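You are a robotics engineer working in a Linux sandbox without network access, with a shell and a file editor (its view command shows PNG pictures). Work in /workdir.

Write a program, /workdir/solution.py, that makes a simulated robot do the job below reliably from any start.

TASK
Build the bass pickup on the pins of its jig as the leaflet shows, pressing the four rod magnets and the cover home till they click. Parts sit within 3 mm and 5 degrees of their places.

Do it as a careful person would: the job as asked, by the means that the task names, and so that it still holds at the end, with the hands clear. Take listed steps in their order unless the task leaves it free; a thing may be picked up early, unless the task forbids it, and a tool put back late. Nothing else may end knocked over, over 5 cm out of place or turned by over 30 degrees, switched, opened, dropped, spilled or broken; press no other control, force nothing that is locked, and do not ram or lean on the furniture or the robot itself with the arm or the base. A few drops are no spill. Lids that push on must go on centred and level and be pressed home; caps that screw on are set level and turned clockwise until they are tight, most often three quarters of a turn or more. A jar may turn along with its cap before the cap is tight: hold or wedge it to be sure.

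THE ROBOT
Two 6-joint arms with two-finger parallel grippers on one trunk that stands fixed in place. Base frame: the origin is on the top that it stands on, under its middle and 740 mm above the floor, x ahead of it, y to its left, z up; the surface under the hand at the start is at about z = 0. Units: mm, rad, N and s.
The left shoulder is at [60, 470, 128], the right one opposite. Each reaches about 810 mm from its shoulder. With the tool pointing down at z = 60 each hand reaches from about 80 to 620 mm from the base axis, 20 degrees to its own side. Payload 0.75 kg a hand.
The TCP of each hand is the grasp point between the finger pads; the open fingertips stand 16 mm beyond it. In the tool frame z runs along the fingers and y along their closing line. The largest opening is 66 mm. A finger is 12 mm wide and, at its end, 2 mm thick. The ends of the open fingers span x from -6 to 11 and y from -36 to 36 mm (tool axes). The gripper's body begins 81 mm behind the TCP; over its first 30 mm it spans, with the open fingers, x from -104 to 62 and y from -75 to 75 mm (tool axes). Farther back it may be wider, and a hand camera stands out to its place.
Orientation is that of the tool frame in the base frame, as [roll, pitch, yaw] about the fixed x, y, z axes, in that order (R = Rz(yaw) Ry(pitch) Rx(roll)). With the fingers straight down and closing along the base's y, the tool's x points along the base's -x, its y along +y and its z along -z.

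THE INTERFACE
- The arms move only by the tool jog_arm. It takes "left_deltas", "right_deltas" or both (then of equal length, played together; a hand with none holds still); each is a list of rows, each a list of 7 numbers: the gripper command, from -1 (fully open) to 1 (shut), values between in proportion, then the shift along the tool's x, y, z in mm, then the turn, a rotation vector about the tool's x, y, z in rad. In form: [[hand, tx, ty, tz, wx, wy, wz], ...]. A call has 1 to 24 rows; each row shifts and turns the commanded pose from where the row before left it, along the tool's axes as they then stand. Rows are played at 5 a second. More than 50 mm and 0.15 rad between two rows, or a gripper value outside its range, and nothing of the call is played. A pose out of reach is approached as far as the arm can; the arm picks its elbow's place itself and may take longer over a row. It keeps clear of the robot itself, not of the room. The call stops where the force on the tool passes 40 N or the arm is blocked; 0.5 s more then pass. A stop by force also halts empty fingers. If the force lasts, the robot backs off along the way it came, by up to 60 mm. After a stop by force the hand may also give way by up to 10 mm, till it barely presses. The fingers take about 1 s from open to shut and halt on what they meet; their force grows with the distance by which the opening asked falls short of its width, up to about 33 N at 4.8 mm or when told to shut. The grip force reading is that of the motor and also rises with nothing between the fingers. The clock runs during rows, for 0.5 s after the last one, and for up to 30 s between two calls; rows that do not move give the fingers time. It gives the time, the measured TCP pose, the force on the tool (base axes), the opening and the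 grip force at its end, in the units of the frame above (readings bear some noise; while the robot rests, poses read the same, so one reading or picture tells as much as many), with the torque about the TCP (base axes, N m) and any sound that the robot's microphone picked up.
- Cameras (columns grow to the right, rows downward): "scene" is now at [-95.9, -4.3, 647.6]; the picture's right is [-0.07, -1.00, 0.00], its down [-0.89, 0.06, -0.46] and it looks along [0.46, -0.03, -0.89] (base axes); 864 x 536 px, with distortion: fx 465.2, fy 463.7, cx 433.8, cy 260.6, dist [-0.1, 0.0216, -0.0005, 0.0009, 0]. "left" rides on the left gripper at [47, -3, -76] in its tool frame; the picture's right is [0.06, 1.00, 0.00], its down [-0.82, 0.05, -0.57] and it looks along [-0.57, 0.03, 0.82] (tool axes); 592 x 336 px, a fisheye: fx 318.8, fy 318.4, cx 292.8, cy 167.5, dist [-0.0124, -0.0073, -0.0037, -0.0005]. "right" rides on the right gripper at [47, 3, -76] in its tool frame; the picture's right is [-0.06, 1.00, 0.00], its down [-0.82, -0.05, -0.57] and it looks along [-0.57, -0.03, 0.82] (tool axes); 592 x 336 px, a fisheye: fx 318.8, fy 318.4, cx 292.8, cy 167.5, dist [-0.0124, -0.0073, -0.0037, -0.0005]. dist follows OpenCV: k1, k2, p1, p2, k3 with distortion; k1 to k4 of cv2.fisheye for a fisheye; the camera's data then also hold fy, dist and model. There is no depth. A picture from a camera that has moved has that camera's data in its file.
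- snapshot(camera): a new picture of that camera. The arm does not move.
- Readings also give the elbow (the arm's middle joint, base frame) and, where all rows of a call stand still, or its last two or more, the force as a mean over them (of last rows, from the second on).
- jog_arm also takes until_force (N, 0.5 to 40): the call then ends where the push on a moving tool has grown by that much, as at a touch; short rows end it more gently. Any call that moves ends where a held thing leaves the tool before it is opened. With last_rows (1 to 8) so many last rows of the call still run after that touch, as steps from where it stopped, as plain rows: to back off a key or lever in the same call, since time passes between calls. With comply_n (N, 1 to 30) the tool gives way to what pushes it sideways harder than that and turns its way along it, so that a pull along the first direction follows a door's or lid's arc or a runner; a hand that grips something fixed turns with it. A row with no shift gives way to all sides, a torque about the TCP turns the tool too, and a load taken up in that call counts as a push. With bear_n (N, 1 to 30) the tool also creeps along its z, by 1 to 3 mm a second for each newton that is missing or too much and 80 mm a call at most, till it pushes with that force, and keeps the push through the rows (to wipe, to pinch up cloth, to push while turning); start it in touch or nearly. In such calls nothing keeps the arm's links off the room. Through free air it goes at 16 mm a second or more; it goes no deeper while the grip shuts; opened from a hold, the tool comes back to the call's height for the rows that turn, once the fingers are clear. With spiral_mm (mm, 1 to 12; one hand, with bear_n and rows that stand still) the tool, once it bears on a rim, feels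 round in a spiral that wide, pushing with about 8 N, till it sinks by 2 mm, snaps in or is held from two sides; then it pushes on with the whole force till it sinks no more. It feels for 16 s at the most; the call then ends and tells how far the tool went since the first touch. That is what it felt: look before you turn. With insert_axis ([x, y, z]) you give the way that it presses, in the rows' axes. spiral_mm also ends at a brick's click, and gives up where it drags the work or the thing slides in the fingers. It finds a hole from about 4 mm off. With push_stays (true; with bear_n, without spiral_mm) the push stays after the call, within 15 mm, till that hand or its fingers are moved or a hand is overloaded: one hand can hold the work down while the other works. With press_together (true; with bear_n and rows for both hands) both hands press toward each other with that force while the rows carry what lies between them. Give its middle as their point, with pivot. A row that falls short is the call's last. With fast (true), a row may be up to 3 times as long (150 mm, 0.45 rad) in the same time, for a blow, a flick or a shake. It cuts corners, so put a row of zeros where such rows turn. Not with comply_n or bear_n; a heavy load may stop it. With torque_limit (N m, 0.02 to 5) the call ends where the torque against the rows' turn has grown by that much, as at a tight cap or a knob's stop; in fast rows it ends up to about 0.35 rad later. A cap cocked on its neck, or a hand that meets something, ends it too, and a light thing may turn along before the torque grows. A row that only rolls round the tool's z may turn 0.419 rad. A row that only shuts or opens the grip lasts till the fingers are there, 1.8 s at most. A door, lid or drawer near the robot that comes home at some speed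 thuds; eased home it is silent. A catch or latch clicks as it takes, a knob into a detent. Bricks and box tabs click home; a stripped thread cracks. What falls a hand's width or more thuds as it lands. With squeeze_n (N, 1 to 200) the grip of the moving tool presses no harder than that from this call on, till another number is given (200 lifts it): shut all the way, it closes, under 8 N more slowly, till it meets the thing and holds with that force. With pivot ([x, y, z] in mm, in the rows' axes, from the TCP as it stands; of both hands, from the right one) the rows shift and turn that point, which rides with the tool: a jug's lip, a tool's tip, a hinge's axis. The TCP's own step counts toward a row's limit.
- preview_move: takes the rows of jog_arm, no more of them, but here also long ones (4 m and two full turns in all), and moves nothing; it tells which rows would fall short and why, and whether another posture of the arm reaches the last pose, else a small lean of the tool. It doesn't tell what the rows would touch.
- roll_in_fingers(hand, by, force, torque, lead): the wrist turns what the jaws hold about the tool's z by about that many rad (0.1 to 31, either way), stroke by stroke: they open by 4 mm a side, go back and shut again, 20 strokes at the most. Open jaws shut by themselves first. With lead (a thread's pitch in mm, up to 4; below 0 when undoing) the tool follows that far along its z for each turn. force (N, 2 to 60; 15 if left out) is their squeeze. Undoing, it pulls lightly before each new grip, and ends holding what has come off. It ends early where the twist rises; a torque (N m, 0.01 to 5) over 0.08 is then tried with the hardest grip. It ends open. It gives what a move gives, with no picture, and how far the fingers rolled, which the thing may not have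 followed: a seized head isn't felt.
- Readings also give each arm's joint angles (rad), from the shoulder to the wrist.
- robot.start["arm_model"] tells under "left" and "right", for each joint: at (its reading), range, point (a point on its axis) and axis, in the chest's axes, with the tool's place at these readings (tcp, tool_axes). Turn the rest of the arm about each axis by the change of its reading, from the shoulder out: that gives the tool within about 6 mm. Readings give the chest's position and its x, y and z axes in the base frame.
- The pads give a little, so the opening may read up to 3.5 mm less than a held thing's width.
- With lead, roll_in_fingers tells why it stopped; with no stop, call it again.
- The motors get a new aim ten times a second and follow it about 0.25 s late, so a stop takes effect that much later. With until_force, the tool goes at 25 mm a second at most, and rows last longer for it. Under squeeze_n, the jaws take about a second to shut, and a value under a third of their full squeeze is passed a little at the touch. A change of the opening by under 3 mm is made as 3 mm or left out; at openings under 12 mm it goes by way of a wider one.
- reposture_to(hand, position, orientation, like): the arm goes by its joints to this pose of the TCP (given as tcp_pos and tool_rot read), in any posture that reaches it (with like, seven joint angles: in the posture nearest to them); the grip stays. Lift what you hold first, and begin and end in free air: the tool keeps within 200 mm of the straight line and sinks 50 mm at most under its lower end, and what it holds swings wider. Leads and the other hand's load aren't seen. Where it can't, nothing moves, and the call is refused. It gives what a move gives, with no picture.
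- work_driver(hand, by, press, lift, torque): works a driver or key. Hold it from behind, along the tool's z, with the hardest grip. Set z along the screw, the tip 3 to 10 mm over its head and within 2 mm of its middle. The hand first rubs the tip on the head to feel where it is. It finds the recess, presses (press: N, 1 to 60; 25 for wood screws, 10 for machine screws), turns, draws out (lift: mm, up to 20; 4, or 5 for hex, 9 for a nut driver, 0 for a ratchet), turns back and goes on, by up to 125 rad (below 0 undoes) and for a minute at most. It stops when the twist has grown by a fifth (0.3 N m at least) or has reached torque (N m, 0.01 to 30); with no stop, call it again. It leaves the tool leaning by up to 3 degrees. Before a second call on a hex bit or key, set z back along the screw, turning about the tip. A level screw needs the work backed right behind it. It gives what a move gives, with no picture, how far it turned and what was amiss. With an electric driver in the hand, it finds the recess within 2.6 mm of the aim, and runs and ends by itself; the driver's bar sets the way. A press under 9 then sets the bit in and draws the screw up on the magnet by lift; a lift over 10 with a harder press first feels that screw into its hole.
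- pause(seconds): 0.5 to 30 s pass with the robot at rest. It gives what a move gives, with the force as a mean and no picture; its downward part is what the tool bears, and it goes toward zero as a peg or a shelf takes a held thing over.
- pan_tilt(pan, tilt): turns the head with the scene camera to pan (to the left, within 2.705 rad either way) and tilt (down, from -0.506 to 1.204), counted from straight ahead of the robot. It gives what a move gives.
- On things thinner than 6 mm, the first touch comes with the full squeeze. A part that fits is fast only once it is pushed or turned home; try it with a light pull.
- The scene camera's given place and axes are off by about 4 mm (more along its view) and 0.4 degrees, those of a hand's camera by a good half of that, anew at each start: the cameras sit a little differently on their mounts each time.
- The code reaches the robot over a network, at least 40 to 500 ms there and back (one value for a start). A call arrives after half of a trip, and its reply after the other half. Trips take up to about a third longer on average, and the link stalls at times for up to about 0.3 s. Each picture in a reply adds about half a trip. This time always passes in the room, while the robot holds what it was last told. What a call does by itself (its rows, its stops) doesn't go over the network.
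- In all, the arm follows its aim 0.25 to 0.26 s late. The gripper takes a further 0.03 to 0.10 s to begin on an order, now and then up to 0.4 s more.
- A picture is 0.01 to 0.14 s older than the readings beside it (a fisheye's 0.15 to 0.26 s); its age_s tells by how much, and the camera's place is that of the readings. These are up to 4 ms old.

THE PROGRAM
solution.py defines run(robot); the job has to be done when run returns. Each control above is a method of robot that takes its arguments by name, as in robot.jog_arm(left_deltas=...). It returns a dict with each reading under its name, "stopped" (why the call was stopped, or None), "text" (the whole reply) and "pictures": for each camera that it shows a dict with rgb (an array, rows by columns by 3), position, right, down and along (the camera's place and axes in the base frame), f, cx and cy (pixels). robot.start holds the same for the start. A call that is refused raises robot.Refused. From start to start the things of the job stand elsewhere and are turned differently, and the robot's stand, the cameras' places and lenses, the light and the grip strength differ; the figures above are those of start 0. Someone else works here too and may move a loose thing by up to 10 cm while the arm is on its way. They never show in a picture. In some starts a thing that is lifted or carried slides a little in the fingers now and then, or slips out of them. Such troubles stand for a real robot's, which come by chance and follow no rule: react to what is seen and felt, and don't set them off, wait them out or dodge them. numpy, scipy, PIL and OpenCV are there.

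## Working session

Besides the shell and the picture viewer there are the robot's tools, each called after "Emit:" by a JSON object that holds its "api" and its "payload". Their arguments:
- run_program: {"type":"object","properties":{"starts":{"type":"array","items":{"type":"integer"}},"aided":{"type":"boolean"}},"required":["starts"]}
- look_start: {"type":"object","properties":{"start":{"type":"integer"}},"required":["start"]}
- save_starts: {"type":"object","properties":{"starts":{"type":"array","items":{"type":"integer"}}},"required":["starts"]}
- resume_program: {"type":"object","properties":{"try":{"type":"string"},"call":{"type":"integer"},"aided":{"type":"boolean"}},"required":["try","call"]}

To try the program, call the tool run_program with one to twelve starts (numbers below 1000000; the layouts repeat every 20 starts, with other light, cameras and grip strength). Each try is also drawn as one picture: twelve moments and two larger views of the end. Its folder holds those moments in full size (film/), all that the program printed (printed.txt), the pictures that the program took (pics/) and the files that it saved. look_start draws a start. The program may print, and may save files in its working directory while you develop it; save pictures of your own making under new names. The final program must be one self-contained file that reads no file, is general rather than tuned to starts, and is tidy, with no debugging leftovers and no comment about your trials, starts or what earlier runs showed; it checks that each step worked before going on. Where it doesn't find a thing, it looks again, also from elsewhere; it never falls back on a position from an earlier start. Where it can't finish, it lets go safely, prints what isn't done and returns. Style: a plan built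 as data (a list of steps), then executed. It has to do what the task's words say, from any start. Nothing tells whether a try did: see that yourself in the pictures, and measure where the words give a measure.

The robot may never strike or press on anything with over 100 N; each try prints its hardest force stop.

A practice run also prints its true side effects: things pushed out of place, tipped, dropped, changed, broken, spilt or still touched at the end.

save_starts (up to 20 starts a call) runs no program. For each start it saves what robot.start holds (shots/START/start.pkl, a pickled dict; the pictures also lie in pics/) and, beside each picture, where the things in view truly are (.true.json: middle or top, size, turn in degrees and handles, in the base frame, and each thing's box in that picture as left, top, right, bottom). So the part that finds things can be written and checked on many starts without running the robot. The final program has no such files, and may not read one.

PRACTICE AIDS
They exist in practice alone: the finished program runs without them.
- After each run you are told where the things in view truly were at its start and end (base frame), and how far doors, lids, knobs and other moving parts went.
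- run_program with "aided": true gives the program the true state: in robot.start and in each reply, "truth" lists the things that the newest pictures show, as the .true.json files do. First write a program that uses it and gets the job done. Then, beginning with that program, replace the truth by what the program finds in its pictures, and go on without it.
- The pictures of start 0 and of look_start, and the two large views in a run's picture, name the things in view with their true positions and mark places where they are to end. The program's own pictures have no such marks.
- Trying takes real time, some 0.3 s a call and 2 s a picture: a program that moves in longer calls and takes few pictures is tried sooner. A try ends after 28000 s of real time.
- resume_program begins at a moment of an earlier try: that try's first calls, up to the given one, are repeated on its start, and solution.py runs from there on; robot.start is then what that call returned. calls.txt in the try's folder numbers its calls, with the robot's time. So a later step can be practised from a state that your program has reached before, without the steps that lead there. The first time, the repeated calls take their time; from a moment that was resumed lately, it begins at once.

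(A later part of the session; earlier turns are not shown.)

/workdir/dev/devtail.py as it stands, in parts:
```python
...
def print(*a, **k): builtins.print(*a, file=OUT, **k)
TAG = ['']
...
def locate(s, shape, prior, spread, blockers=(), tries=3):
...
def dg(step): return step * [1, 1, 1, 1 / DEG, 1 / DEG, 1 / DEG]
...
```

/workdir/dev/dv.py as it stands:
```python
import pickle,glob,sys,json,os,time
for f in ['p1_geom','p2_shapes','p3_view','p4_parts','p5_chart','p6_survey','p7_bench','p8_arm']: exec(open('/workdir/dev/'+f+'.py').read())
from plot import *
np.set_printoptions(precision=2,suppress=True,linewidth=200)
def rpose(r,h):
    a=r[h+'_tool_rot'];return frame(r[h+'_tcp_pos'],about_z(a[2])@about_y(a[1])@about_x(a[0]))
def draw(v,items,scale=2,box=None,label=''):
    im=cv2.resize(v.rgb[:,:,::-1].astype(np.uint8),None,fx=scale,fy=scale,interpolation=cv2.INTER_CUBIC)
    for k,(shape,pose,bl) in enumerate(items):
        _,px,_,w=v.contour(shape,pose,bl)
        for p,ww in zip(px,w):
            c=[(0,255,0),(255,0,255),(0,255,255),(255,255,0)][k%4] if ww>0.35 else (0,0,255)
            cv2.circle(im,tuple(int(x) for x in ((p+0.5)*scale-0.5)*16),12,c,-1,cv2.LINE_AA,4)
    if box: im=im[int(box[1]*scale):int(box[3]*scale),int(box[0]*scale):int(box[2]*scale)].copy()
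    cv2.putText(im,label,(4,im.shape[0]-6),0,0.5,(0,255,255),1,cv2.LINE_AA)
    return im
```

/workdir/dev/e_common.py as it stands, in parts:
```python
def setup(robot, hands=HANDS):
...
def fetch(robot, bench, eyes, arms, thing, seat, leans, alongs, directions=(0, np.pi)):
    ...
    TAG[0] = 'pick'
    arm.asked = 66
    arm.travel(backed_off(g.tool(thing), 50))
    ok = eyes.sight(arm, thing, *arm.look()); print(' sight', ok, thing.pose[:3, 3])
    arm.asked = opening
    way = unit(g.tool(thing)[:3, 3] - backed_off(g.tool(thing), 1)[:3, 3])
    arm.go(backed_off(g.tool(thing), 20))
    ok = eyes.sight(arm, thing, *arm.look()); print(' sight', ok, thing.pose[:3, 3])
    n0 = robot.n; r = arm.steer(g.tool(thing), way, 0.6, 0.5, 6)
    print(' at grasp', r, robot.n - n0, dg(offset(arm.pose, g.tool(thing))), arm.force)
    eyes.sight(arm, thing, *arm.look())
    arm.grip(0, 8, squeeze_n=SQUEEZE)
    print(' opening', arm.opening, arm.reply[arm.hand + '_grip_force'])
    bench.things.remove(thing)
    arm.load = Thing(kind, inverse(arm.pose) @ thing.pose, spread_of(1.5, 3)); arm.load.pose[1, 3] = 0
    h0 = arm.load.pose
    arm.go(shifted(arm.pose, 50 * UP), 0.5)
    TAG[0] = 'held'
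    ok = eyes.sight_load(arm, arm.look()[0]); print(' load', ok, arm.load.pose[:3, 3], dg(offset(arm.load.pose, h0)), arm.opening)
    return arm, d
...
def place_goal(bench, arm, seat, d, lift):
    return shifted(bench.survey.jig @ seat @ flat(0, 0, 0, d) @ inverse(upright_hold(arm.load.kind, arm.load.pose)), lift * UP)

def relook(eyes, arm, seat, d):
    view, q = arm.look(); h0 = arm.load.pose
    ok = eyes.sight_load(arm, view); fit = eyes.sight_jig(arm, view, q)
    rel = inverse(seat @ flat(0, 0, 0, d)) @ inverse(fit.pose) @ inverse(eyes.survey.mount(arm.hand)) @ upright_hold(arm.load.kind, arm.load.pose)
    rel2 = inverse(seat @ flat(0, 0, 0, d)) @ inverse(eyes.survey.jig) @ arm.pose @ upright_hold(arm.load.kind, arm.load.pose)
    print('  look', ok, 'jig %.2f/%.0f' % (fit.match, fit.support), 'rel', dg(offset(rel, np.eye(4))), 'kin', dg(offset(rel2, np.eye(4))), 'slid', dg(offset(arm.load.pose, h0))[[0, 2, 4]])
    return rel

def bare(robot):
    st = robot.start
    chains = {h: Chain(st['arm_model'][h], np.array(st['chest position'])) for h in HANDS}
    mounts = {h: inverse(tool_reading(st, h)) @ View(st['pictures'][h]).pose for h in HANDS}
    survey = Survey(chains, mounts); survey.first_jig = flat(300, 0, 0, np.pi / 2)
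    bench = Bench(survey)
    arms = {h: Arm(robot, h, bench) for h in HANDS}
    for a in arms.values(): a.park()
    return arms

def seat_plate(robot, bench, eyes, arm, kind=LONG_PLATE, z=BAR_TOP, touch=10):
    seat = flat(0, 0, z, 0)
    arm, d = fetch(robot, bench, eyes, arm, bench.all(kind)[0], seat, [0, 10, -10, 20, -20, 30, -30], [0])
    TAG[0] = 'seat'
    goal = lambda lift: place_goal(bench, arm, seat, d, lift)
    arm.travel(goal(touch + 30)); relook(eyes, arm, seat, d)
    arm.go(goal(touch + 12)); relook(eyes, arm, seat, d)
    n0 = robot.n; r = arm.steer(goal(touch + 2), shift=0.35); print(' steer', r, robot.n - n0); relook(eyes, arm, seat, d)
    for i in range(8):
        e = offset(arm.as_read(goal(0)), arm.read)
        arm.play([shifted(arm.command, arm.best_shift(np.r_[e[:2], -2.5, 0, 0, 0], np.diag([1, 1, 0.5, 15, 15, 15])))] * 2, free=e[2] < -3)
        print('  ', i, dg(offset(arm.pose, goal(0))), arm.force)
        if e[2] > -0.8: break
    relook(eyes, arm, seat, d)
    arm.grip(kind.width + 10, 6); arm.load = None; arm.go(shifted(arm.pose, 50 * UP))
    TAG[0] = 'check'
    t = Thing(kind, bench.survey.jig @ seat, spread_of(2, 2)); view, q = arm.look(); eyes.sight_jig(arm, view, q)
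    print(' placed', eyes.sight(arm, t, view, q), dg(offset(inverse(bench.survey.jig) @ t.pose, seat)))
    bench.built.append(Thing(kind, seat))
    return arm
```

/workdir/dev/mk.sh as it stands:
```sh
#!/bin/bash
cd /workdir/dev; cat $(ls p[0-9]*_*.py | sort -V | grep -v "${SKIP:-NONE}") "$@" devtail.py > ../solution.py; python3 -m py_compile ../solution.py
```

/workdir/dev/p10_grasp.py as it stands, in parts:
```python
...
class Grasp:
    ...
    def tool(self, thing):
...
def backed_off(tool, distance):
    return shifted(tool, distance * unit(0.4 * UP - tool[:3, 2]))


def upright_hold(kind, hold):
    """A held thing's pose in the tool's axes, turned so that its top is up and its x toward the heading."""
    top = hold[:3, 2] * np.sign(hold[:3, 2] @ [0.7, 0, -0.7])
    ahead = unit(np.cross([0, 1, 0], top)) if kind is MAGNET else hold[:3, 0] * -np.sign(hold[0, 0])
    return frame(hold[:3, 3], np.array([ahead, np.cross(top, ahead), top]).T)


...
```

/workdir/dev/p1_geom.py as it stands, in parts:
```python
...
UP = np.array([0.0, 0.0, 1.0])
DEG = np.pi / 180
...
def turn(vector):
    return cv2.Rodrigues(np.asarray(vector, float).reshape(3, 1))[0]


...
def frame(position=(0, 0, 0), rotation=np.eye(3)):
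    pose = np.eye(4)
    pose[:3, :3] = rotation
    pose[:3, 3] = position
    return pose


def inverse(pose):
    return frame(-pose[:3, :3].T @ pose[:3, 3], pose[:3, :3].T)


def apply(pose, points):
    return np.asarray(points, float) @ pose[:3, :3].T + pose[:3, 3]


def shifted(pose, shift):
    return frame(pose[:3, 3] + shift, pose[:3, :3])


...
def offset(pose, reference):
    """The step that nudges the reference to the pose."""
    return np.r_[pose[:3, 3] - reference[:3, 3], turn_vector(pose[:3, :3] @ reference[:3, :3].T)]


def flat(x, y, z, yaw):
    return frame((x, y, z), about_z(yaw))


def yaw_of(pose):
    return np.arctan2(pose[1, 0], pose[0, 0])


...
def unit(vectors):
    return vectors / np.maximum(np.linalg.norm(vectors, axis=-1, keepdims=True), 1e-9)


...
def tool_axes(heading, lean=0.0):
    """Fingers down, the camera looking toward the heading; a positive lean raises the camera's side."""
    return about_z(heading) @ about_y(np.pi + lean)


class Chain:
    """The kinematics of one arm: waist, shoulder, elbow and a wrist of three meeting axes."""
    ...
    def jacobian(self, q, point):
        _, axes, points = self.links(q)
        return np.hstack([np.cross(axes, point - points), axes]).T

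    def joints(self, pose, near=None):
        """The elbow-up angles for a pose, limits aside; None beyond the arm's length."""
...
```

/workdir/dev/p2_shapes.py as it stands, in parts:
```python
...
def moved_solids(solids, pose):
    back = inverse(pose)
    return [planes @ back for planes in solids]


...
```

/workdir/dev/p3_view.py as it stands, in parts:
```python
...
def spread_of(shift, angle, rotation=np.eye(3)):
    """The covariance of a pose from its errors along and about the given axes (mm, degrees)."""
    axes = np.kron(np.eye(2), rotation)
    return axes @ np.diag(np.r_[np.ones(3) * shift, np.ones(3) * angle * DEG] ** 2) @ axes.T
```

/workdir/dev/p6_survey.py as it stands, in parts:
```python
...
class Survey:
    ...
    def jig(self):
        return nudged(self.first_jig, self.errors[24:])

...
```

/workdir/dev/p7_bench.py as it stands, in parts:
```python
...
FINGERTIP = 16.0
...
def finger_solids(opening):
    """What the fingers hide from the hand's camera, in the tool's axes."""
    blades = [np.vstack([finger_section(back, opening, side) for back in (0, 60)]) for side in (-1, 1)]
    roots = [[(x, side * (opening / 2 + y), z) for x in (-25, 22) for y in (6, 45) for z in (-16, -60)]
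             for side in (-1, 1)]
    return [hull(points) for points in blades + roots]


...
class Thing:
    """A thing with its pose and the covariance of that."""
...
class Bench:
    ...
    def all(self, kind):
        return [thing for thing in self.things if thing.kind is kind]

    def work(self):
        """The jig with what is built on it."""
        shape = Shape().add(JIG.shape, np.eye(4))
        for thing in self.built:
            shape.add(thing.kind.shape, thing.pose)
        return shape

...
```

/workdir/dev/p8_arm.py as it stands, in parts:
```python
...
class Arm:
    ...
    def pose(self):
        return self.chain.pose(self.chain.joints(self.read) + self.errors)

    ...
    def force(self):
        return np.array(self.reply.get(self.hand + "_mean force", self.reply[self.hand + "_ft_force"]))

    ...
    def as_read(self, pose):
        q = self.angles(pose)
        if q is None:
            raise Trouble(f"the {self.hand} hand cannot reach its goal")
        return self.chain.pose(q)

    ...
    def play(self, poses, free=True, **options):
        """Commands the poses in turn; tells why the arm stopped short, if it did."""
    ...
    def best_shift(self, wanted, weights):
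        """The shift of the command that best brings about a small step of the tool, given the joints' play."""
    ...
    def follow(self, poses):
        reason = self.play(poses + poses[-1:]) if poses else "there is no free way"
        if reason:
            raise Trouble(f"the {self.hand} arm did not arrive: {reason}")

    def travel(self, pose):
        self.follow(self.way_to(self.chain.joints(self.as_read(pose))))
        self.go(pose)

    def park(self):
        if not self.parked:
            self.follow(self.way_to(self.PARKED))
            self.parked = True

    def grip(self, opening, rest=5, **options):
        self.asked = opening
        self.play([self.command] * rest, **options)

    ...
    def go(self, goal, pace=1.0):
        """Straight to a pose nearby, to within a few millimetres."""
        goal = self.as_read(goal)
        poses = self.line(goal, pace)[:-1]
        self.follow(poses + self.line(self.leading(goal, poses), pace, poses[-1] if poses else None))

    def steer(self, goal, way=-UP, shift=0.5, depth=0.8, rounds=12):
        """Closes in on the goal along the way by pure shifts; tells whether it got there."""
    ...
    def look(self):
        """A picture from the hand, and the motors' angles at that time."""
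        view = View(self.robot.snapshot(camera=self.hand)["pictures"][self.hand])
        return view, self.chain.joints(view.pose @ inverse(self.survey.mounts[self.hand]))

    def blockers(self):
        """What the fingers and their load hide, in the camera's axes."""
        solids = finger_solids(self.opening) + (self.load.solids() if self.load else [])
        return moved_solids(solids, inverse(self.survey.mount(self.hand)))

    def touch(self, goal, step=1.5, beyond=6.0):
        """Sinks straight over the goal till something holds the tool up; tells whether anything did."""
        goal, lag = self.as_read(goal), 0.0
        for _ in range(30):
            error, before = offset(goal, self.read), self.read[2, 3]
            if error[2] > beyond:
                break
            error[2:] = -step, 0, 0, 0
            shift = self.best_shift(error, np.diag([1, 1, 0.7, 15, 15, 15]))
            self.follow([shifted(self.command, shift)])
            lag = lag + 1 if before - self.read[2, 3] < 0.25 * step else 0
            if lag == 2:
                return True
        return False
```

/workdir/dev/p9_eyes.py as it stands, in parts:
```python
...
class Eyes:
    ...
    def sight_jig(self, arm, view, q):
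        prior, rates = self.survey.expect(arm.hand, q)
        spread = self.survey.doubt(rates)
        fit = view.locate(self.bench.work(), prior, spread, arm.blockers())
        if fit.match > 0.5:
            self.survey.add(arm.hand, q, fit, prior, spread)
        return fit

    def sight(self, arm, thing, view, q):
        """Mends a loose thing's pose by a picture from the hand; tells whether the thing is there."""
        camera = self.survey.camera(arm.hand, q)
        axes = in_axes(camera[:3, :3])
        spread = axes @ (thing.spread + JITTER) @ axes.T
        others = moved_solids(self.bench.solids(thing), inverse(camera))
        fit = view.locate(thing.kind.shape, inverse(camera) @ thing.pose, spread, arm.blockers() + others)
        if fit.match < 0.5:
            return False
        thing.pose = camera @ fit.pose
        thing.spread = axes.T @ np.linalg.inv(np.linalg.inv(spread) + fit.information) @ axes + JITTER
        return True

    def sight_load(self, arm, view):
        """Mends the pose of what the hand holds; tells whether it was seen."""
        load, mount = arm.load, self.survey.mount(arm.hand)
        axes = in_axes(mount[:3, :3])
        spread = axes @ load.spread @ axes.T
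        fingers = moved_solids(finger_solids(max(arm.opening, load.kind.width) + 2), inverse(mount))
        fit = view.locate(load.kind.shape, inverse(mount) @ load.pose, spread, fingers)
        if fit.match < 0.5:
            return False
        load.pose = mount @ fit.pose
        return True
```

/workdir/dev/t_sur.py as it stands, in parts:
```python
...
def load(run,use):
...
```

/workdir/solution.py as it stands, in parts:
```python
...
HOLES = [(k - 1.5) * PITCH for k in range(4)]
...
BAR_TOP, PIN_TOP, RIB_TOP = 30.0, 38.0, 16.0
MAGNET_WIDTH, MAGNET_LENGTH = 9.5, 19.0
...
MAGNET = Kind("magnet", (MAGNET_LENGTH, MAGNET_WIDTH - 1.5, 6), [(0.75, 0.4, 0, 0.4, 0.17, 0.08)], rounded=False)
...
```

View /workdir/v/a.png

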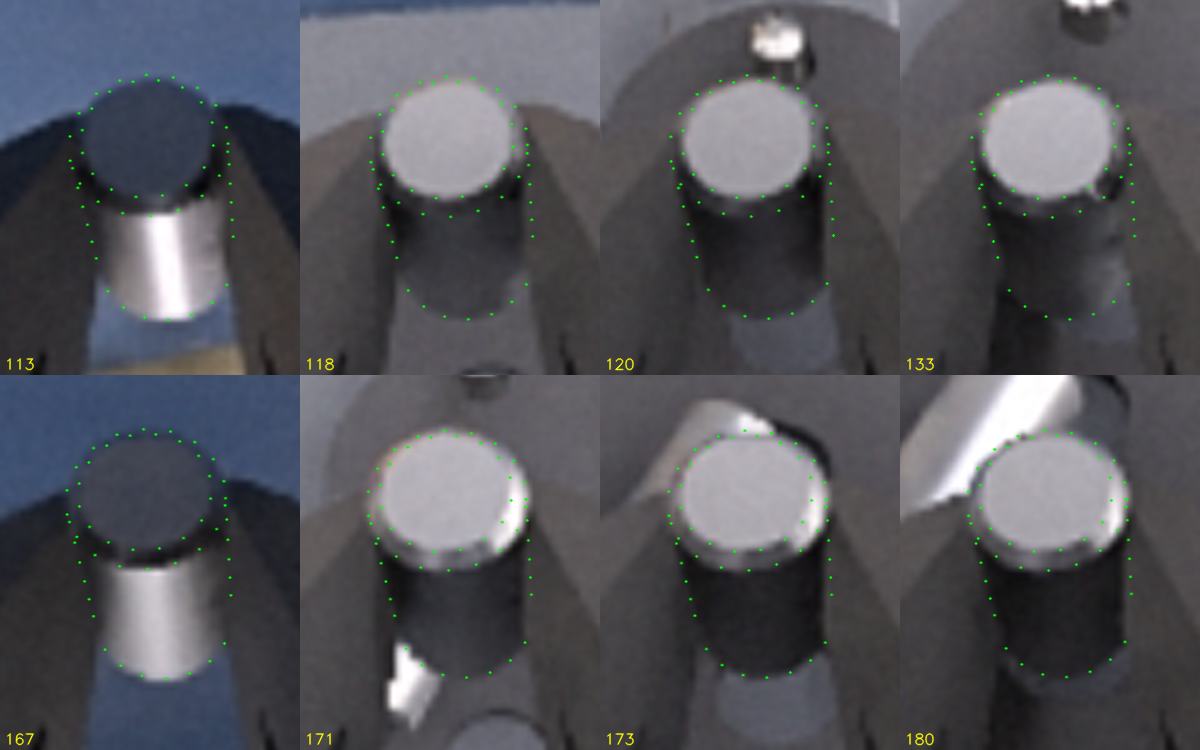

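```bash
cd /workdir/dev; python3 - <<'E'
s=open('p9_eyes.py').read()
s=s.replace('''    def sight(self, arm''','''    def jig_nearby(self, arm, view, q):
        """The jig's pose as this arm finds it from here, or None."""
        camera = self.survey.camera(arm.hand, q)
        spread = spread_of(2.0, 0.3)
        fit = view.locate(self.bench.work(), inverse(camera) @ self.survey.jig, spread, arm.blockers())
        return camera @ fit.pose if fit.match > 0.5 else None

    def sight(self, arm''')
s=s.replace('''fingers = moved_solids(finger_solids(max(arm.opening, load.kind.width) + 2), inverse(mount))''','''fingers = moved_solids(finger_solids(load.kind.width + 2), inverse(mount)) if load.kind is not MAGNET else []''')
s=s.replace("if fit.match < 0.5:\n            return False","if fit.match < 0.4:\n            return False")
open('p9_eyes.py','w').write(s)
s=open('p8_arm.py').read()
old=s[s.index("    def touch("):]
new='''    def touch(self, goal, step=0.7, beyond=3.0, push=2.5, log=None):
        """Sinks straight over the goal till something bears the tool; tells whether anything did."""
        goal = self.as_read(goal)
        for _ in range(40):
            error = offset(goal, self.read)
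            if self.force[2] > self.sinking + push:
                return True
            if error[2] > beyond:
                break
            error[2:] = -step, 0, 0, 0
            shift = self.best_shift(error, np.diag([1, 1, 0.7, 15, 15, 15]))
            self.follow([shifted(self.command, shift)] * 2)
            if log: log()
        return False
'''
open('p8_arm.py','w').write(s.replace(old,new))
s=open('e_common.py').read()
s=s.replace('''    n0 = robot.n; r = arm.steer(g.tool(thing), way, 0.6, 0.5, 6)
''','''    n0 = robot.n
    if kind is MAGNET:
        arm.go(shifted(g.tool(thing), 16 * UP)); arm.go(shifted(g.tool(thing), 7 * UP)); arm.sinking = arm.force[2]
        ok = eyes.sight(arm, thing, *arm.look()); print(' sight', ok, thing.pose[:3, 3], arm.sinking)
        r = arm.touch(shifted(g.tool(thing), -0.5 * UP), 1.0, log=lambda: print('     t', dg(offset(arm.pose, g.tool(thing))), arm.force))
    else: r = arm.steer(g.tool(thing), way, 0.6, 0.5, 6)
''')
s=s.replace("spread_of(1.5, 3)); arm.load.pose[1, 3] = 0","spread_of(2, [0.5, 3, 0.5])); arm.load.pose = centred(kind, arm.load.pose)")
s=s.replace('''bench.survey.jig @ seat @ flat(0, 0, 0, d) @ inverse(upright_hold(arm.load.kind, arm.load.pose)), lift''','''getattr(arm, 'jig', bench.survey.jig) @ seat @ flat(0, 0, 0, d) @ inverse(upright_hold(arm.load.kind, arm.load.pose)), lift''')
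old=s[s.index("def relook"):s.index("def bare")]
new='''def centred(kind, pose):
    k = 2 if kind is MAGNET else 0
    a = pose[:3, k]; b = unit(a * [1, 0, 1])
    return frame(pose[:3, 3] * [1, 0, 1], turn(np.cross(a, b)) @ pose[:3, :3])

def relook(eyes, arm, seat, d):
    view, q = arm.look(); h0 = arm.load.pose
    ok = eyes.sight_load(arm, view); jig = eyes.jig_nearby(arm, view, q)
    if jig is not None: arm.jig = jig
    rel = inverse(seat @ flat(0, 0, 0, d)) @ inverse(arm.jig) @ arm.pose @ upright_hold(arm.load.kind, arm.load.pose)
    print('  look', ok, jig is not None, 'rel', dg(offset(rel, np.eye(4))), 'jig', dg(offset(arm.jig, eyes.survey.jig)), 'slid', dg(offset(arm.load.pose, h0))[[0, 1, 2, 4]])
    return rel

'''
s=s.replace(old,new)
s=s.replace('''t = Thing(kind, bench.survey.jig @ seat, spread_of(2, 2)); view, q = arm.look(); eyes.sight_jig(arm, view, q)
    print(' placed', eyes.sight(arm, t, view, q), dg(offset(inverse(bench.survey.jig) @ t.pose, seat)))''','''view, q = arm.look(); jig = eyes.jig_nearby(arm, view, q); t = Thing(kind, jig @ seat, spread_of([1, 1, 0.2], [0.1, 0.1, 1]))
    print(' placed', eyes.sight(arm, t, view, q), dg(offset(inverse(jig) @ t.pose, seat)))''')
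s=s.replace("arm.grip(kind.width + 10, 6); arm.load = None;","arm.grip(kind.width + 10, 6); arm.load = None; del arm.jig;")
s=s.replace("if e[2] > -0.8: break","if arm.force[2] > 7: break")
open('e_common.py','w').write(s)
E
cat > e_mag.py <<'E'
def run(robot):
    survey, bench, eyes, arms = setup(robot)
    seat_plate(robot, bench, eyes, [arms['left']]).park()
    holes = sorted(HOLES, key=lambda x: -apply(survey.jig, [x, 0, 0])[1])
    d = 0 if survey.jig[1, 0] < 0 else np.pi
    for k, m in enumerate(sorted(bench.all(MAGNET), key=lambda m: -m.pose[0, 3])):
        seat = flat(holes[0], 0, BAR_TOP + MAGNET_LENGTH / 2, 0)
        try: got = fetch(robot, bench, eyes, [arms['right']], m, seat, [-40, -45, -35, -50], [-4], [d])
        except Trouble as e: print(e); continue
        if not got: continue
        holes.pop(0); arm = got[0]
        TAG[0] = 'seat'
        goal = lambda lift, x=0, y=0: place_goal(bench, arm, seat @ flat(x, y, 0, 0), d, lift)
        where = lambda: (inverse(seat) @ inverse(arm.jig) @ arm.pose @ upright_hold(MAGNET, arm.load.pose) @ [0, 0, -9.5, 1])[:3] + [0, 0, 9.5]
        arm.travel(goal(40)); relook(eyes, arm, seat, d)
        for x, y in ((0, 4), (0, 1.5), (0, -1.5), (1.5, 0), (-1.5, 0), (0, 0)) if len(holes) == 3 else ((0, 0),):
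            arm.go(goal(22, x, y)); arm.go(goal(8, x, y), 0.3); arm.sinking = arm.force[2]; relook(eyes, arm, seat, d); n0 = robot.n
            r = arm.touch(goal(0, x, y), log=lambda: print('     t', where(), arm.force))
            print(' touch', (x, y), r, robot.n - n0, where(), arm.force, arm.sinking); relook(eyes, arm, seat, d)
        arm.grip(20, 6, free=False); arm.load = None; arm.go(backed_off(arm.pose, 30), 0.3)
        TAG[0] = 'check'
        view, q = arm.look(); jig = eyes.jig_nearby(arm, view, q); t = Thing(MAGNET, jig @ seat, spread_of(2, 4))
        print(' placed', eyes.sight(arm, t, view, q), dg(offset(inverse(jig) @ t.pose, seat)))
        bench.built.append(Thing(MAGNET, seat))
        TAG[0] = 'press'
        heading = yaw_of(jig) + np.pi * (jig[1, 0] < 0)
        R = tool_axes(heading)
        over = lambda lift: frame(apply(jig @ seat, [0, 0, 9.5 + lift]) - R @ [3.3, 0, FINGERTIP], R)
        arm.asked = 0; arm.travel(over(35)); view, q = arm.look(); jig = eyes.jig_nearby(arm, view, q)
        arm.go(over(20)); arm.go(over(8), 0.3); arm.sinking = arm.force[2]; view, q = arm.look(); jig = eyes.jig_nearby(arm, view, q)
        r = arm.touch(over(0), log=lambda: print('     t', dg(offset(arm.pose, over(0))), arm.force)); print(' touch', r)
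        T0 = arm.read; q = arm.chain.joints(T0); J = arm.chain.jacobian(q, apply(T0, [3.3, 0, FINGERTIP]))[:3]
        way = J @ (J.T @ -UP / np.array([250, 250, 220, 75, 75, 75]) / 1000); print(' way', way)
        for i in range(14):
            e = offset(T0, arm.read)
            arm.play([shifted(arm.command, way * 2.5 + np.r_[e[:2], 0] * 0.7)] * 3, free=False)
            print('     p', dg(offset(arm.pose, over(0))), arm.force)
            if arm.force[2] > 32: break
        arm.command = arm.read; arm.go(over(40)); arm.asked = 40; arm.go(over(40))
        TAG[0] = 'check'
        bench.built.pop()
        view, q = arm.look(); jig = eyes.jig_nearby(arm, view, q); t = Thing(MAGNET, jig @ seat, spread_of(2, 4))
        print(' pressed', eyes.sight(arm, t, view, q), dg(offset(inverse(jig) @ t.pose, seat)))
        bench.built.append(Thing(MAGNET, seat)); del arm.jig
        if len(holes) < 3: break
    arms['right'].park()
E
./mk.sh e_common.py e_mag.py
```

```text
(no output)
```

Emit:
{"api": "run_program", "payload": {"starts": [118], "aided": true}}

```text
start 118: the program ran to its end; ended at 725 s after 572 calls; force stops 0; side effects: none; picture: runs/021_start118/film.png
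truly, at the start (base frame, mm): long bobbin plate middle [231.0, 178.0, 17.0], turned -77.0 degrees; copper coil middle [392.0, -301.0, 6.0], turned 19.0 degrees; short bobbin plate middle [309.0, 195.0, 17.0], turned -77.0 degrees; rod magnet middle [167.0, -288.0, 5.0], turned 17.0 degrees; rod magnet middle [379.0, -204.0, 5.0], turned 147.0 degrees; rod magnet middle [442.0, -249.0, 5.0], turned -87.0 degrees; rod magnet middle [210.0, -76.0, 5.0], turned 118.0 degrees; oval pickup cover middle [254.0, -360.0, 8.0], turned -4.0 degrees; ribbed parts board middle [270.0, 186.0, 8.0], turned -77.0 degrees; magnet rack middle [250.0, -240.0, 7.0], turned -90.0 degrees; leaflet middle [592.0, -9.0, 133.0], turned -89.0 degrees
truly, at the end (base frame, mm): long bobbin plate middle [320.0, -20.0, 31.0], turned 90.0 degrees; copper coil middle [392.0, -301.0, 6.0], turned 19.0 degrees; short bobbin plate middle [309.0, 195.0, 17.0], turned -77.0 degrees; rod magnet middle [167.0, -288.0, 5.0], turned 17.0 degrees; rod magnet middle [388.0, -5.0, 5.0], turned -88.0 degrees; rod magnet middle [320.0, 8.0, 40.0], turned -106.0 degrees; rod magnet middle [210.0, -76.0, 5.0], turned 118.0 degrees; oval pickup cover middle [254.0, -360.0, 8.0], turned -4.0 degrees; magnet rack middle [250.0, -240.0, 7.0], turned -90.0 degrees; ribbed parts board middle [270.0, 186.0, 8.0], turned -77.0 degrees
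```

```bash
cd /workdir/dev; sed -n '11,400p' ../runs/021_start118/out.txt | cut -c1-175 | awk '/^     t/{a[n++]=$0;next}{for(i=(n>5?n-5:0);i<n;i++)print a[i]; n=0; print}' | head -150
```

```text
long plate left heading 283 lean 0 along 0 dir 0 cost 0.32
 sight True [232.2  175.3   16.01]
 sight True [232.19 175.26  15.97]
 at grasp True 4 [ 0.1  -0.26  0.36  0.12  0.26  0.37] [-1.8  0.7  2.4]
 opening 30.9 18.0
 load True [ 3.9  -0.1  11.41] [ 0.47 -0.1  -0.39 -0.02 -0.06  0.22] 30.9
  look True True rel [-0.28 -0.11 37.14  0.04  0.23  0.19] jig [ 0.03 -0.08  0.07  0.01 -0.    0.03] slid [-0.1   0.04  2.26  0.25]
  look True True rel [ 2.15  0.1  22.15 -0.23  0.06  0.09] jig [ 0.12  0.08  0.06  0.01  0.01 -0.02] slid [ 0.01  0.04 -0.17  0.23]
 steer True 5
  look True True rel [ 0.1  -0.   11.57  0.24 -1.02  0.  ] jig [-0.01  0.33  0.05  0.02  0.    0.  ] slid [-0.11 -0.06  0.28 -0.29]
   0 [ 0.16 -0.15  8.94  0.97  0.16 -0.1 ] [ 3.9 -6.6  2.7]
   1 [ 0.16 -0.55  7.35  0.8   0.05 -0.1 ] [ 3.2 -7.3  2.9]
   2 [-0.13 -0.45  4.46  0.74  0.05 -0.09] [ 5.  -8.7  2.6]
   3 [ 0.17 -0.45  2.65  0.74 -0.07 -0.08] [ 5.  -7.4  2.6]
   4 [-0.13 -0.24  0.77  0.51 -0.12 -0.01] [  7.7 -14.9   8.1]
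  look True True rel [-0.33 -0.02  0.25 -0.13 -0.5   0.08] jig [-0.06  0.45  0.17  0.02  0.02 -0.  ] slid [ 0.09 -0.07  0.37  0.01]
 placed True [ 0.95  0.41  0.06  0.   -0.01  0.05]
magnet right heading 7 lean -45 along -4 dir 180 cost 2.74
 sight True [ 437.59 -254.35    4.38]
 sight True [ 436.81 -254.8     5.29]
 sight True [ 436.91 -254.88    4.71] 2.4
     t [-1.22 -0.97  3.3  -1.35  2.15 -0.06] [-0.46 -0.6  -2.09]
     t [-1.01 -0.78  3.57 -1.27  2.16 -0.04] [-0.33 -0.5  -2.22]
     t [-1.16 -0.7   3.75 -1.27  2.17 -0.15] [ 0.58  0.06 -2.63]
     t [-1.02 -0.59  3.85 -1.18  2.17 -0.08] [ 1.05  0.28 -2.77]
     t [-2.35 -1.87  2.45 -0.95  1.46 -0.03] [ 6.77  6.24 -1.55]
 at grasp False 43 [-2.35 -1.87  2.45 -0.95  1.46 -0.03] [ 6.77  6.24 -1.55]
 opening 8.2 20.5
 load True [ 0.23  0.88 20.19] [ 0.11  0.88  0.12  0.04 -0.79  0.04] 8.2
  look True True rel [-0.75 -0.67 40.15 -0.09  0.05  0.23] jig [ 0.32 -0.24 -0.48 -0.01 -0.01 -0.02] slid [ 0.01 -0.01 -0.15  0.09]
  look True True rel [ 0.78 -3.13  6.54 -0.18  0.1  -0.21] jig [ 0.03  0.2  -0.18 -0.04 -0.05  0.01] slid [ 0.05 -0.05 -0.05  0.04]
     t [-1.67  5.07  3.45] [-0.56 -1.39 -1.53]
     t [-1.16  5.13  4.03] [ 0.12 -0.23 -0.63]
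     t [-1.26  5.05  4.15] [-0.8  -0.07 -2.05]
     t [-1.92  3.84  3.71] [-0.66  0.36 -1.67]
     t [-2.25  5.83  2.41] [3.7  4.76 0.57]
 touch (0, 4) False 40 [-2.25  5.83  2.41] [3.7  4.76 0.57] 3.2
  look True True rel [ 1.96 -5.58  2.36 -0.53 -0.4   0.2 ] jig [-0.13  0.13 -0.13 -0.02 -0.03 -0.02] slid [0.03 0.03 0.02 0.7 ]
  look True True rel [-1.5  -2.25 14.49  0.16  0.83  0.01] jig [ 0.09  0.15 -0.78 -0.02 -0.05 -0.03] slid [ 0.12  0.02 -0.13  0.2 ]
     t [-0.56  1.87  4.75] [-0.98 -1.57 -2.76]
     t [-0.48  2.09  5.04] [-2.3  -2.23 -2.36]
     t [-0.41  2.1   5.41] [-2.4  -2.62 -2.07]
     t [-0.67  1.39  6.31] [-2.02 -0.9  -1.39]
     t [-0.87  1.27  6.3 ] [-2.32 -1.38 -2.78]
 touch (0, 1.5) False 40 [-0.87  1.27  6.3 ] [-2.32 -1.38 -2.78] 3.1
  look True True rel [ 0.48 -1.11  5.67 -0.53 -0.64 -0.09] jig [ 0.01 -0.1  -0.25 -0.04 -0.07 -0.01] slid [-0.05 -0.03  0.09  0.  ]
  look True True rel [ 0.41  1.24 11.94  0.3   0.18  0.03] jig [-0.33 -0.   -0.33 -0.01 -0.07 -0.03] slid [ 0.03  0.01 -0.12 -0.1 ]
     t [-1.1  -0.92 14.81] [-1.46 -2.27  0.68]
     t [-1.4  -1.07 14.15] [-1.72 -2.52 -0.27]
     t [-1.11 -1.18 14.42] [-1.15 -2.26 -0.23]
     t [-1.83 -1.24 13.86] [-1.44 -2.73 -1.14]
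     t [-1.39 -1.25 14.27] [-2.05 -3.28 -0.11]
 touch (0, -1.5) False 40 [-1.39 -1.25 14.27] [-2.05 -3.28 -0.11] 2.6
  look True True rel [ 0.97  0.9  13.89 -0.36 -0.8   0.17] jig [ 0.08 -0.24  0.1   0.01 -0.1  -0.1 ] slid [ 0.05 -0.   -0.05  0.2 ]
  look True True rel [-2.52  1.77 16.03  0.95  0.84 -0.02] jig [ 0.02 -0.26 -0.68 -0.04 -0.06 -0.06] slid [ 0.05  0.03 -0.09  0.06]
     t [1.62 0.2  9.37] [0.66 0.69 3.03]
     t [1.35 0.08 8.11] [-0.37 -0.39  3.04]
     t [1.29 0.29 7.57] [-0.05  0.08  3.24]
     t [ 1.58 -0.01  7.31] [2.   1.22 3.39]
     t [ 1.79 -0.    4.94] [ 1.42 -0.02  3.27]
 touch (1.5, 0) False 40 [ 1.79 -0.    4.94] [ 1.42 -0.02  3.27] 1.6
  look True True rel [-1.36  0.26  4.69  0.7   1.13 -0.18] jig [-0.37 -0.01 -0.46 -0.02 -0.06 -0.06] slid [-0.02 -0.03  0.    0.  ]
  look True True rel [ 0.1   0.89 16.3   0.61  2.   -0.05] jig [ 0.1  -0.27 -0.84 -0.02 -0.02 -0.05] slid [ 0.13 -0.05  0.19  1.24]
     t [-1.27 -0.13  8.84] [-2.52 -4.23 -0.75]
     t [-0.99 -0.23  9.02] [-2.77 -4.6   0.93]
     t [-0.99 -0.23  9.02] [-1.26 -1.99 -0.93]
     t [-2.04 -0.61  8.18] [-1.28 -1.97 -1.75]
     t [-1.66 -0.52  8.65] [-1.6  -2.02 -1.23]
 touch (-1.5, 0) False 40 [-1.66 -0.52  8.65] [-1.6  -2.02 -1.23] 2.4
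  look True True rel [ 1.95  0.79  7.93 -0.1   1.05 -0.35] jig [-0.12  0.01 -0.18 -0.04 -0.07 -0.08] slid [0.01 0.02 0.12 0.5 ]
  look True True rel [-2.21 -0.03 13.97  0.33  0.29  0.13] jig [-0.06 -0.12 -0.48  0.   -0.05 -0.02] slid [ 0.11  0.03 -0.19 -0.05]
     t [-1.86  0.31 12.36] [-3.38 -3.1  -3.77]
     t [-1.4   0.12 13.21] [-2.86 -3.   -1.98]
     t [-1.71 -0.02 13.4 ] [-2.66 -2.06 -3.33]
     t [-1.78  0.72 12.43] [ 4.89  6.35 -0.7 ]
     t [-0.82  0.47 12.08] [3.93 4.68 0.85]
 touch (0, 0) False 40 [-0.82  0.47 12.08] [3.93 4.68 0.85] 2.2
  look True True rel [ 0.52 -0.17 11.77 -0.21 -0.25  0.4 ] jig [-0.32 -0.37 -0.24  0.   -0.11 -0.09] slid [-0.04 -0.    0.05 -0.03]
 placed True [ 0.42  0.16  0.16 -0.17  0.5   0.01]
     t [-0.21 -0.46  4.06 -0.33  0.16  0.09] [-0.7  -1.97  2.49]
     t [-0.31 -0.65  3.76 -0.33  0.15  0.08] [-1.13 -2.37  2.61]
     t [ 0.12  0.03  3.13 -0.28  0.04  0.08] [0.34 0.39 2.94]
     t [ 0.12  0.03  2.23 -0.28  0.04  0.07] [ 0.19 -0.15  2.78]
     t [ 0.02 -0.07  1.93 -0.28  0.04  0.07] [ 0.41 -0.37  3.46]
   #426 jog_arm None {'heard': 'snap'}
     t [ 0.13  0.13  1.84 -0.33  0.04  0.07] [-0.27 -1.07  3.92]
     t [ 0.03  0.13  1.44 -0.33  0.04  0.19] [-0.43 -1.26  2.69]
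     t [-0.28 -0.05  1.06 -0.33  0.16  0.19] [-0.51 -1.49  2.65]
     t [-0.27 -0.06  0.94 -0.33  0.04  0.18] [0.43 1.98 7.75]
 touch True
 way [-0.27 -0.49 -1.66]
     p [-0.16  0.04  0.86  0.07 -0.08  0.16] [ 4.97  9.94 15.19]
     p [-0.13  0.13  0.84  0.47 -0.37  0.12] [ 4.39  9.25 17.63]
     p [-0.11  0.02  0.82  0.98 -0.67  0.08] [ 4.49  9.18 19.43]
     p [-0.2  -0.07  0.89  1.55 -0.9   0.15] [ 4.8  10.6  20.96]
     p [-0.27 -0.08  0.88  1.94 -1.19  0.11] [ 3.72  8.94 24.08]
     p [-0.34 -0.28  0.84  2.52 -1.49  0.11] [ 4.46 10.64 26.5 ]
     p [-0.23 -0.18  0.78  2.74 -1.6   0.09] [ 4.17  9.32 30.22]
     p [-0.39 -0.29  1.04  3.25 -1.96  0.03] [ 4.58 10.86 32.98]
 pressed True [-0.13  0.07  0.07  0.1   0.13  0.01]
magnet right heading 232 lean -35 along -4 dir 180 cost 1.77
 sight True [ 373.19 -209.33    4.9 ]
 sight True [ 373.41 -209.27    5.4 ]
 sight True [ 373.45 -209.2     5.23] 2.5
     t [-0.06 -0.22  4.12  0.5  -0.43 -0.1 ] [-0.4  -0.18  2.66]
     t [ 0.34 -0.13  3.22  0.55 -0.46 -0.16] [0.64 0.43 3.14]
     t [ 0.26 -0.02  1.85  0.4  -0.36 -0.15] [-0.66 -0.71  3.1 ]
     t [ 0.37  0.27  1.13  0.54 -0.47 -0.33] [0.99 1.4  2.82]
     t [ 0.27  0.27  0.93  0.53 -0.47 -0.33] [3.64 3.61 6.91]
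 at grasp True 21 [ 0.27  0.27  0.93  0.53 -0.47 -0.33] [3.64 3.61 6.91]
 opening 8.2 23.2
 load True [ 1.99  1.08 15.79] [-0.73  1.08  0.22  0.01  0.11  0.01] 8.2
  look True True rel [-0.48  0.89 40.3   0.04 -0.3  -0.35] jig [ 0.36 -0.11  0.28  0.02 -0.03  0.02] slid [-0.19 -0.03  0.19 -0.33]
  look True True rel [-1.38  1.37  6.6   0.02  0.56  0.03] jig [-0.53 -0.45 -0.43 -0.15 -0.1  -0.02] slid [-0.22 -0.07  0.53  0.26]
```

```bash
cd /workdir/dev; cat > t14.py <<'E'
exec(open('dv.py').read())
D=pickle.load(open(sorted(glob.glob('/workdir/runs/'+sys.argv[1]))[-1]+'/log.pkl','rb'));L=D['log'];st=D['start'];h=sys.argv[2]
a,b=int(sys.argv[3]),int(sys.argv[4])
ch=Chain(st['arm_model'][h],np.array(st['chest position']))
cmd=rpose(st,h);ref=None
f=lambda v,p=1:' '.join('%5.*f'%(p,x) for x in v)
for e in L:
    r=e['r']
    if e['name']=='jog_arm' and h+'_deltas' in e['kw']:
        for w in e['kw'][h+'_deltas']: cmd=cmd@frame(w[1:4],turn(w[4:7]))
    if a<=e['n']<=b and h+'_tcp_pos' in r:
        rd=rpose(r,h);q=ch.joints(rd)
        if ref is None: ref=q;cmd=rd;print(q,np.array(r[h+'_joint angles'])[[0,1,3,4,5,6]]-q)
        qc=ch.joints(cmd)
        J=ch.jacobian(q,rd[:3,3]);F=np.array(r.get(h+'_mean force',r[h+'_ft_force']));tau=J.T@np.r_[F/1000,r[h+'_wrist_torque']]
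        print(e['n'],len(e['kw'].get(h+'_deltas',[])),'q',f((q-ref)*1000,0),'| c-q',f((qc-q)*1000,0),'| t',f(-tau),'| F',f(F),'| T',f(r[h+'_wrist_torque'],2))
E
python3 - <<'E'
import pickle
L=pickle.load(open('/workdir/runs/021_start118/log.pkl','rb'))['log']
print([(e['n'],e['tag']) for e in L if e['name']=='snapshot'][18:])
E
python3 t14.py '021*' right 197 240 | sed 's/   */  /g' | cut -c1-190
```

```text
[(90, 'pick'), (92, 'pick'), (95, 'pick'), (136, 'pick'), (139, 'held'), (143, 'seat'), (146, 'seat'), (187, 'seat'), (190, 'seat'), (231, 'seat'), (234, 'seat'), (275, 'seat'), (278, 'seat'), (319, 'seat'), (322, 'seat'), (363, 'seat'), (366, 'seat'), (407, 'seat'), (410, 'check'), (415, 'press'), (418, 'press'), (440, 'check'), (445, 'pick'), (447, 'pick'), (450, 'pick'), (469, 'pick'), (472, 'held'), (477, 'seat'), (480, 'seat'), (521, 'seat'), (524, 'check'), (529, 'press'), (532, 'press'), (570, 'check')]
[0.93 0.38 1.85 1.14 0.44 1.52] [ 0.  -0.  0.  0.01 -0.  -0.01]
197 3 q  0  0  0  0  0  0 | c-q  0  0  0  0  0  0 | t  -0.2  1.0  1.2  -0.2  0.2  0.0 | F  0.6  1.8  1.6 | T -0.04 -0.07 -0.03
198 3 q  -0  0  2  12  0  -10 | c-q  2  1  2  -2  -4  1 | t  0.2  1.2  1.7  -0.2  0.2  0.1 | F  2.2  2.3  2.1 | T -0.05  0.10  0.18
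199 3 q  0  0  3  15  -2  -13 | c-q  -0  2  3  -0  -1  -3 | t  0.2  1.5  1.2  -0.1  0.0  0.0 | F  0.8  0.2  2.9 | T -0.05  0.08  0.15
200 3 q  -0  1  4  28  -1  -28 | c-q  -0  2  3  -10  -3  7 | t  0.2  1.5  1.7  -0.3  0.1  0.0 | F  1.8  1.9  2.8 | T -0.03  0.15  0.16
201 3 q  -1  2  4  24  -0  -24 | c-q  -2  2  4  -2  -2  -3 | t  -0.0  1.3  0.8  -0.2  -0.1  -0.0 | F  -0.0  -0.2  2.6 | T  0.01  0.07  0.05
202 3 q  -2  2  4  27  1  -29 | c-q  -2  3  4  -1  -4  -3 | t  -0.3  1.3  0.8  -0.1  -0.2  0.0 | F  -0.5  -0.1  2.6 | T -0.01  0.06  0.09
203 3 q  -1  2  6  30  -2  -29 | c-q  2  4  3  0  -5  -4 | t  0.1  1.4  0.9  -0.1  -0.2  0.1 | F  0.3  -0.4  2.8 | T -0.02  0.12  0.20
204 3 q  -1  5  5  41  -4  -42 | c-q  3  4  6  -2  -6  0 | t  0.5  1.7  1.6  -0.2  0.1  0.0 | F  1.9  0.7  3.2 | T  0.00  0.16  0.20
205 3 q  1  5  6  38  -7  -38 | c-q  1  4  3  -4  -1  1 | t  0.1  1.6  1.5  -0.3  0.0  -0.1 | F  1.0  1.3  3.0 | T  0.03  0.14  0.06
206 3 q  -1  6  7  40  -5  -44 | c-q  1  3  0  -9  -2  9 | t  -0.2  0.8  -0.2  -0.0  -0.3  -0.1 | F  -1.5  -2.1  2.0 | T -0.01  0.10  0.01
207 3 q  -1  7  8  45  -4  -48 | c-q  2  3  4  0  -5  -1 | t  -0.1  1.4  0.7  -0.1  -0.2  0.1 | F  -0.3  -0.8  2.8 | T -0.01  0.04  0.12
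208 3 q  -1  10  8  49  -5  -51 | c-q  3  3  6  3  -7  -5 | t  -0.0  1.6  0.9  -0.1  -0.2  0.0 | F  0.1  -0.6  3.3 | T  0.00  0.15  0.20
209 3 q  -1  10  9  53  -5  -56 | c-q  1  3  1  -6  -4  3 | t  0.0  1.3  1.3  -0.2  0.1  -0.0 | F  0.9  1.2  2.2 | T  0.02  0.07  0.06
210 3 q  -1  10  11  55  -6  -60 | c-q  -1  5  3  1  -4  -4 | t  -0.3  1.5  1.1  -0.2  -0.1  0.0 | F  0.0  0.7  2.8 | T -0.05  0.03  0.09
211 3 q  -1  11  12  65  -8  -68 | c-q  2  6  3  1  -6  -4 | t  0.1  1.7  1.2  -0.2  -0.1  0.0 | F  0.8  0.1  3.3 | T -0.03  0.15  0.20
212 3 q  -1  15  12  74  -9  -78 | c-q  3  4  5  1  -7  -3 | t  0.2  1.7  1.3  -0.2  -0.1  0.0 | F  0.9  0.1  3.4 | T -0.04  0.16  0.21
213 3 q  -1  17  2  28  -9  -28 | c-q  6  6  -9  2  -0  -3 | t  -0.3  -0.1  -2.7  0.4  -0.8  -0.0 | F  -5.3  -7.9  1.1 | T  0.00 -0.07 -0.13
214 3 q  -1  17  1  27  -9  -24 | c-q  9  3  -8  -1  -2  1 | t  -0.5  -0.1  -2.5  0.3  -0.8  -0.0 | F  -5.3  -7.0  0.9 | T  0.03 -0.14 -0.15
215 3 q  6  17  -1  17  -10  -11 | c-q  5  -1  -6  1  -2  -1 | t  -0.3  -0.2  -2.1  0.3  -0.7  -0.0 | F  -3.8  -5.8  0.6 | T -0.01  0.00 -0.03
216 3 q  2  17  -2  11  -7  -10 | c-q  -1  1  -5  11  2  -13 | t  -0.9  0.3  -1.8  0.3  -0.7  0.0 | F  -5.1  -5.2  1.5 | T -0.04 -0.19 -0.17
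217 3 q  2  18  -3  10  -7  -9 | c-q  3  -1  -6  4  0  -4 | t  -0.4  -0.3  -1.7  0.2  -0.5  -0.0 | F  -3.5  -4.3  0.2 | T -0.02 -0.10 -0.16
218 3 q  3  17  -4  1  -8  3 | c-q  2  -5  -7  3  3  -4 | t  -0.3  -0.5  -1.6  0.2  -0.3  0.0 | F  -2.7  -3.6  -0.5 | T  0.02 -0.14 -0.12
219 3 q  2  18  -5  -1  -5  5 | c-q  3  -9  -5  -2  1  2 | t  -0.2  -0.8  -1.3  0.2  -0.2  -0.0 | F  -2.1  -2.3  -1.2 | T  0.01 -0.13 -0.20
220 3 q  2  18  -5  -10  -3  16 | c-q  3  -11  -7  -2  2  1 | t  -0.1  -1.1  -1.4  0.2  -0.1  -0.0 | F  -1.7  -2.0  -1.8 | T  0.03 -0.13 -0.18
221 3 q  2  17  -5  -8  -5  14 | c-q  3  -8  -7  1  2  -3 | t  -0.4  -0.6  -1.6  0.3  -0.4  0.0 | F  -3.0  -3.3  -0.6 | T -0.01 -0.15 -0.12
222 3 q  3  17  -7  -11  -4  18 | c-q  3  -12  -6  -5  3  3 | t  -0.2  -0.8  -0.8  0.2  0.0  0.0 | F  -0.9  -0.6  -1.7 | T  0.02 -0.19 -0.15
223 3 q  2  17  -8  -25  -1  31 | c-q  4  -16  -6  0  2  1 | t  0.1  -1.3  -1.2  0.2  0.1  -0.1 | F  -0.8  -1.2  -2.4 | T  0.00 -0.14 -0.21
224 3 q  2  17  -8  -21  -0  27 | c-q  4  -12  -6  2  -0  -1 | t  -0.0  -1.1  -2.2  0.4  -0.4  0.0 | F  -2.8  -4.4  -1.6 | T  0.02 -0.14 -0.13
225 3 q  3  17  -9  -23  -1  30 | c-q  4  -16  -6  -4  2  4 | t  -0.1  -1.2  -1.3  0.2  -0.1  -0.1 | F  -1.2  -1.4  -2.1 | T  0.01 -0.08 -0.16
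226 3 q  3  17  -10  -30  -1  39 | c-q  3  -17  -7  -3  4  2 | t  0.2  -1.5  -1.5  0.2  0.1  -0.0 | F  -1.0  -1.6  -2.8 | T  0.03 -0.16 -0.22
227 3 q  4  16  -10  -32  -0  40 | c-q  3  -17  -8  -5  4  5 | t  -0.3  -1.4  -1.8  0.2  -0.2  -0.0 | F  -2.3  -2.2  -2.4 | T  0.04 -0.14 -0.20
228 3 q  4  16  -11  -34  0  43 | c-q  2  -14  -7  2  3  -4 | t  -0.2  -1.2  -1.8  0.3  -0.2  -0.0 | F  -2.4  -2.6  -2.1 | T  0.01 -0.19 -0.22
229 3 q  -0  16  -13  -34  7  42 | c-q  2  -15  -4  2  -1  -5 | t  -0.5  -0.8  -1.0  0.1  -0.2  -0.0 | F  -2.0  -0.9  -1.4 | T  0.03 -0.12 -0.17
230 3 q  1  15  -14  -41  6  48 | c-q  1  -17  -8  -4  3  2 | t  -0.6  -1.5  -1.7  0.3  -0.3  -0.0 | F  -2.3  -1.4  -2.8 | T -0.01 -0.17 -0.17
232 2 q  -4  3  -26  -79  21  86 | c-q  1  -37  -8  -6  4  7 | t  -0.3  -2.6  -2.1  0.3  -0.1  -0.0 | F  -1.5  -0.6  -5.1 | T  0.06 -0.18 -0.23
233 4 q  -3  4  -9  -17  3  15 | c-q  2  -1  3  -4  -3  4 | t  0.3  1.5  2.1  -0.3  0.3  0.1 | F  2.6  2.8  2.6 | T -0.02  0.15  0.23
235 3 q  -3  3  -6  -12  1  11 | c-q  4  -1  1  -8  -3  10 | t  0.6  1.4  1.7  -0.2  0.3  0.1 | F  2.7  1.6  2.4 | T -0.02  0.15  0.25
236 3 q  -2  4  -8  -18  2  17 | c-q  5  -0  4  2  -6  0 | t  0.3  1.2  0.9  -0.1  -0.0  0.0 | F  1.2  -0.0  2.5 | T -0.06  0.19  0.21
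237 3 q  1  5  -16  -52  -1  56 | c-q  4  2  -12  -6  5  9 | t  -0.4  -0.1  -2.5  0.3  -0.8  -0.1 | F  -5.2  -7.1  0.8 | T  0.04 -0.08 -0.18
238 3 q  1  5  -17  -62  4  68 | c-q  4  -9  -9  -11  5  12 | t  -0.4  -0.4  -1.7  0.2  -0.4  0.0 | F  -3.2  -3.9  -0.4 | T  0.02 -0.17 -0.16
239 3 q  -2  5  -18  -60  8  62 | c-q  -2  -5  -8  -4  5  5 | t  -0.7  -0.1  -1.4  0.2  -0.4  0.0 | F  -3.8  -3.4  0.2 | T -0.02 -0.23 -0.19
240 3 q  -2  5  -20  -64  8  65 | c-q  0  -4  -8  -1  3  2 | t  -0.9  0.2  -1.4  0.2  -0.7  0.1 | F  -4.0  -3.7  0.9 | T -0.04 -0.15 -0.04
```

```bash
cd /workdir/dev; cat > e_joint.py <<'E'
def run(robot):
    arms = bare(robot)
    arm = arms['right']; arm.asked = 0
    T = frame([340, -20, 120], tool_axes(100 * DEG, 0))
    arm.travel(T)
    c = arm.chain.joints(arm.command)
    def to(c, n=2):
        p = arm.chain.pose(c); arm.play([p] * n, free=False)
    for j in (5, 4, 1, 2, 0, 3):
        TAG[0] = 'j%d' % j; step = 0.003 if j == 1 else 0.0015
        c[j] += 0.05; to(c, 3)
        for i in range(10): c[j] += step; to(c)
        for i in range(22): c[j] -= step; to(c)
        c[j] -= 0.05 - 12 * step; to(c, 3)
E
./mk.sh e_common.py e_joint.py
```

```text
(no output)
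```

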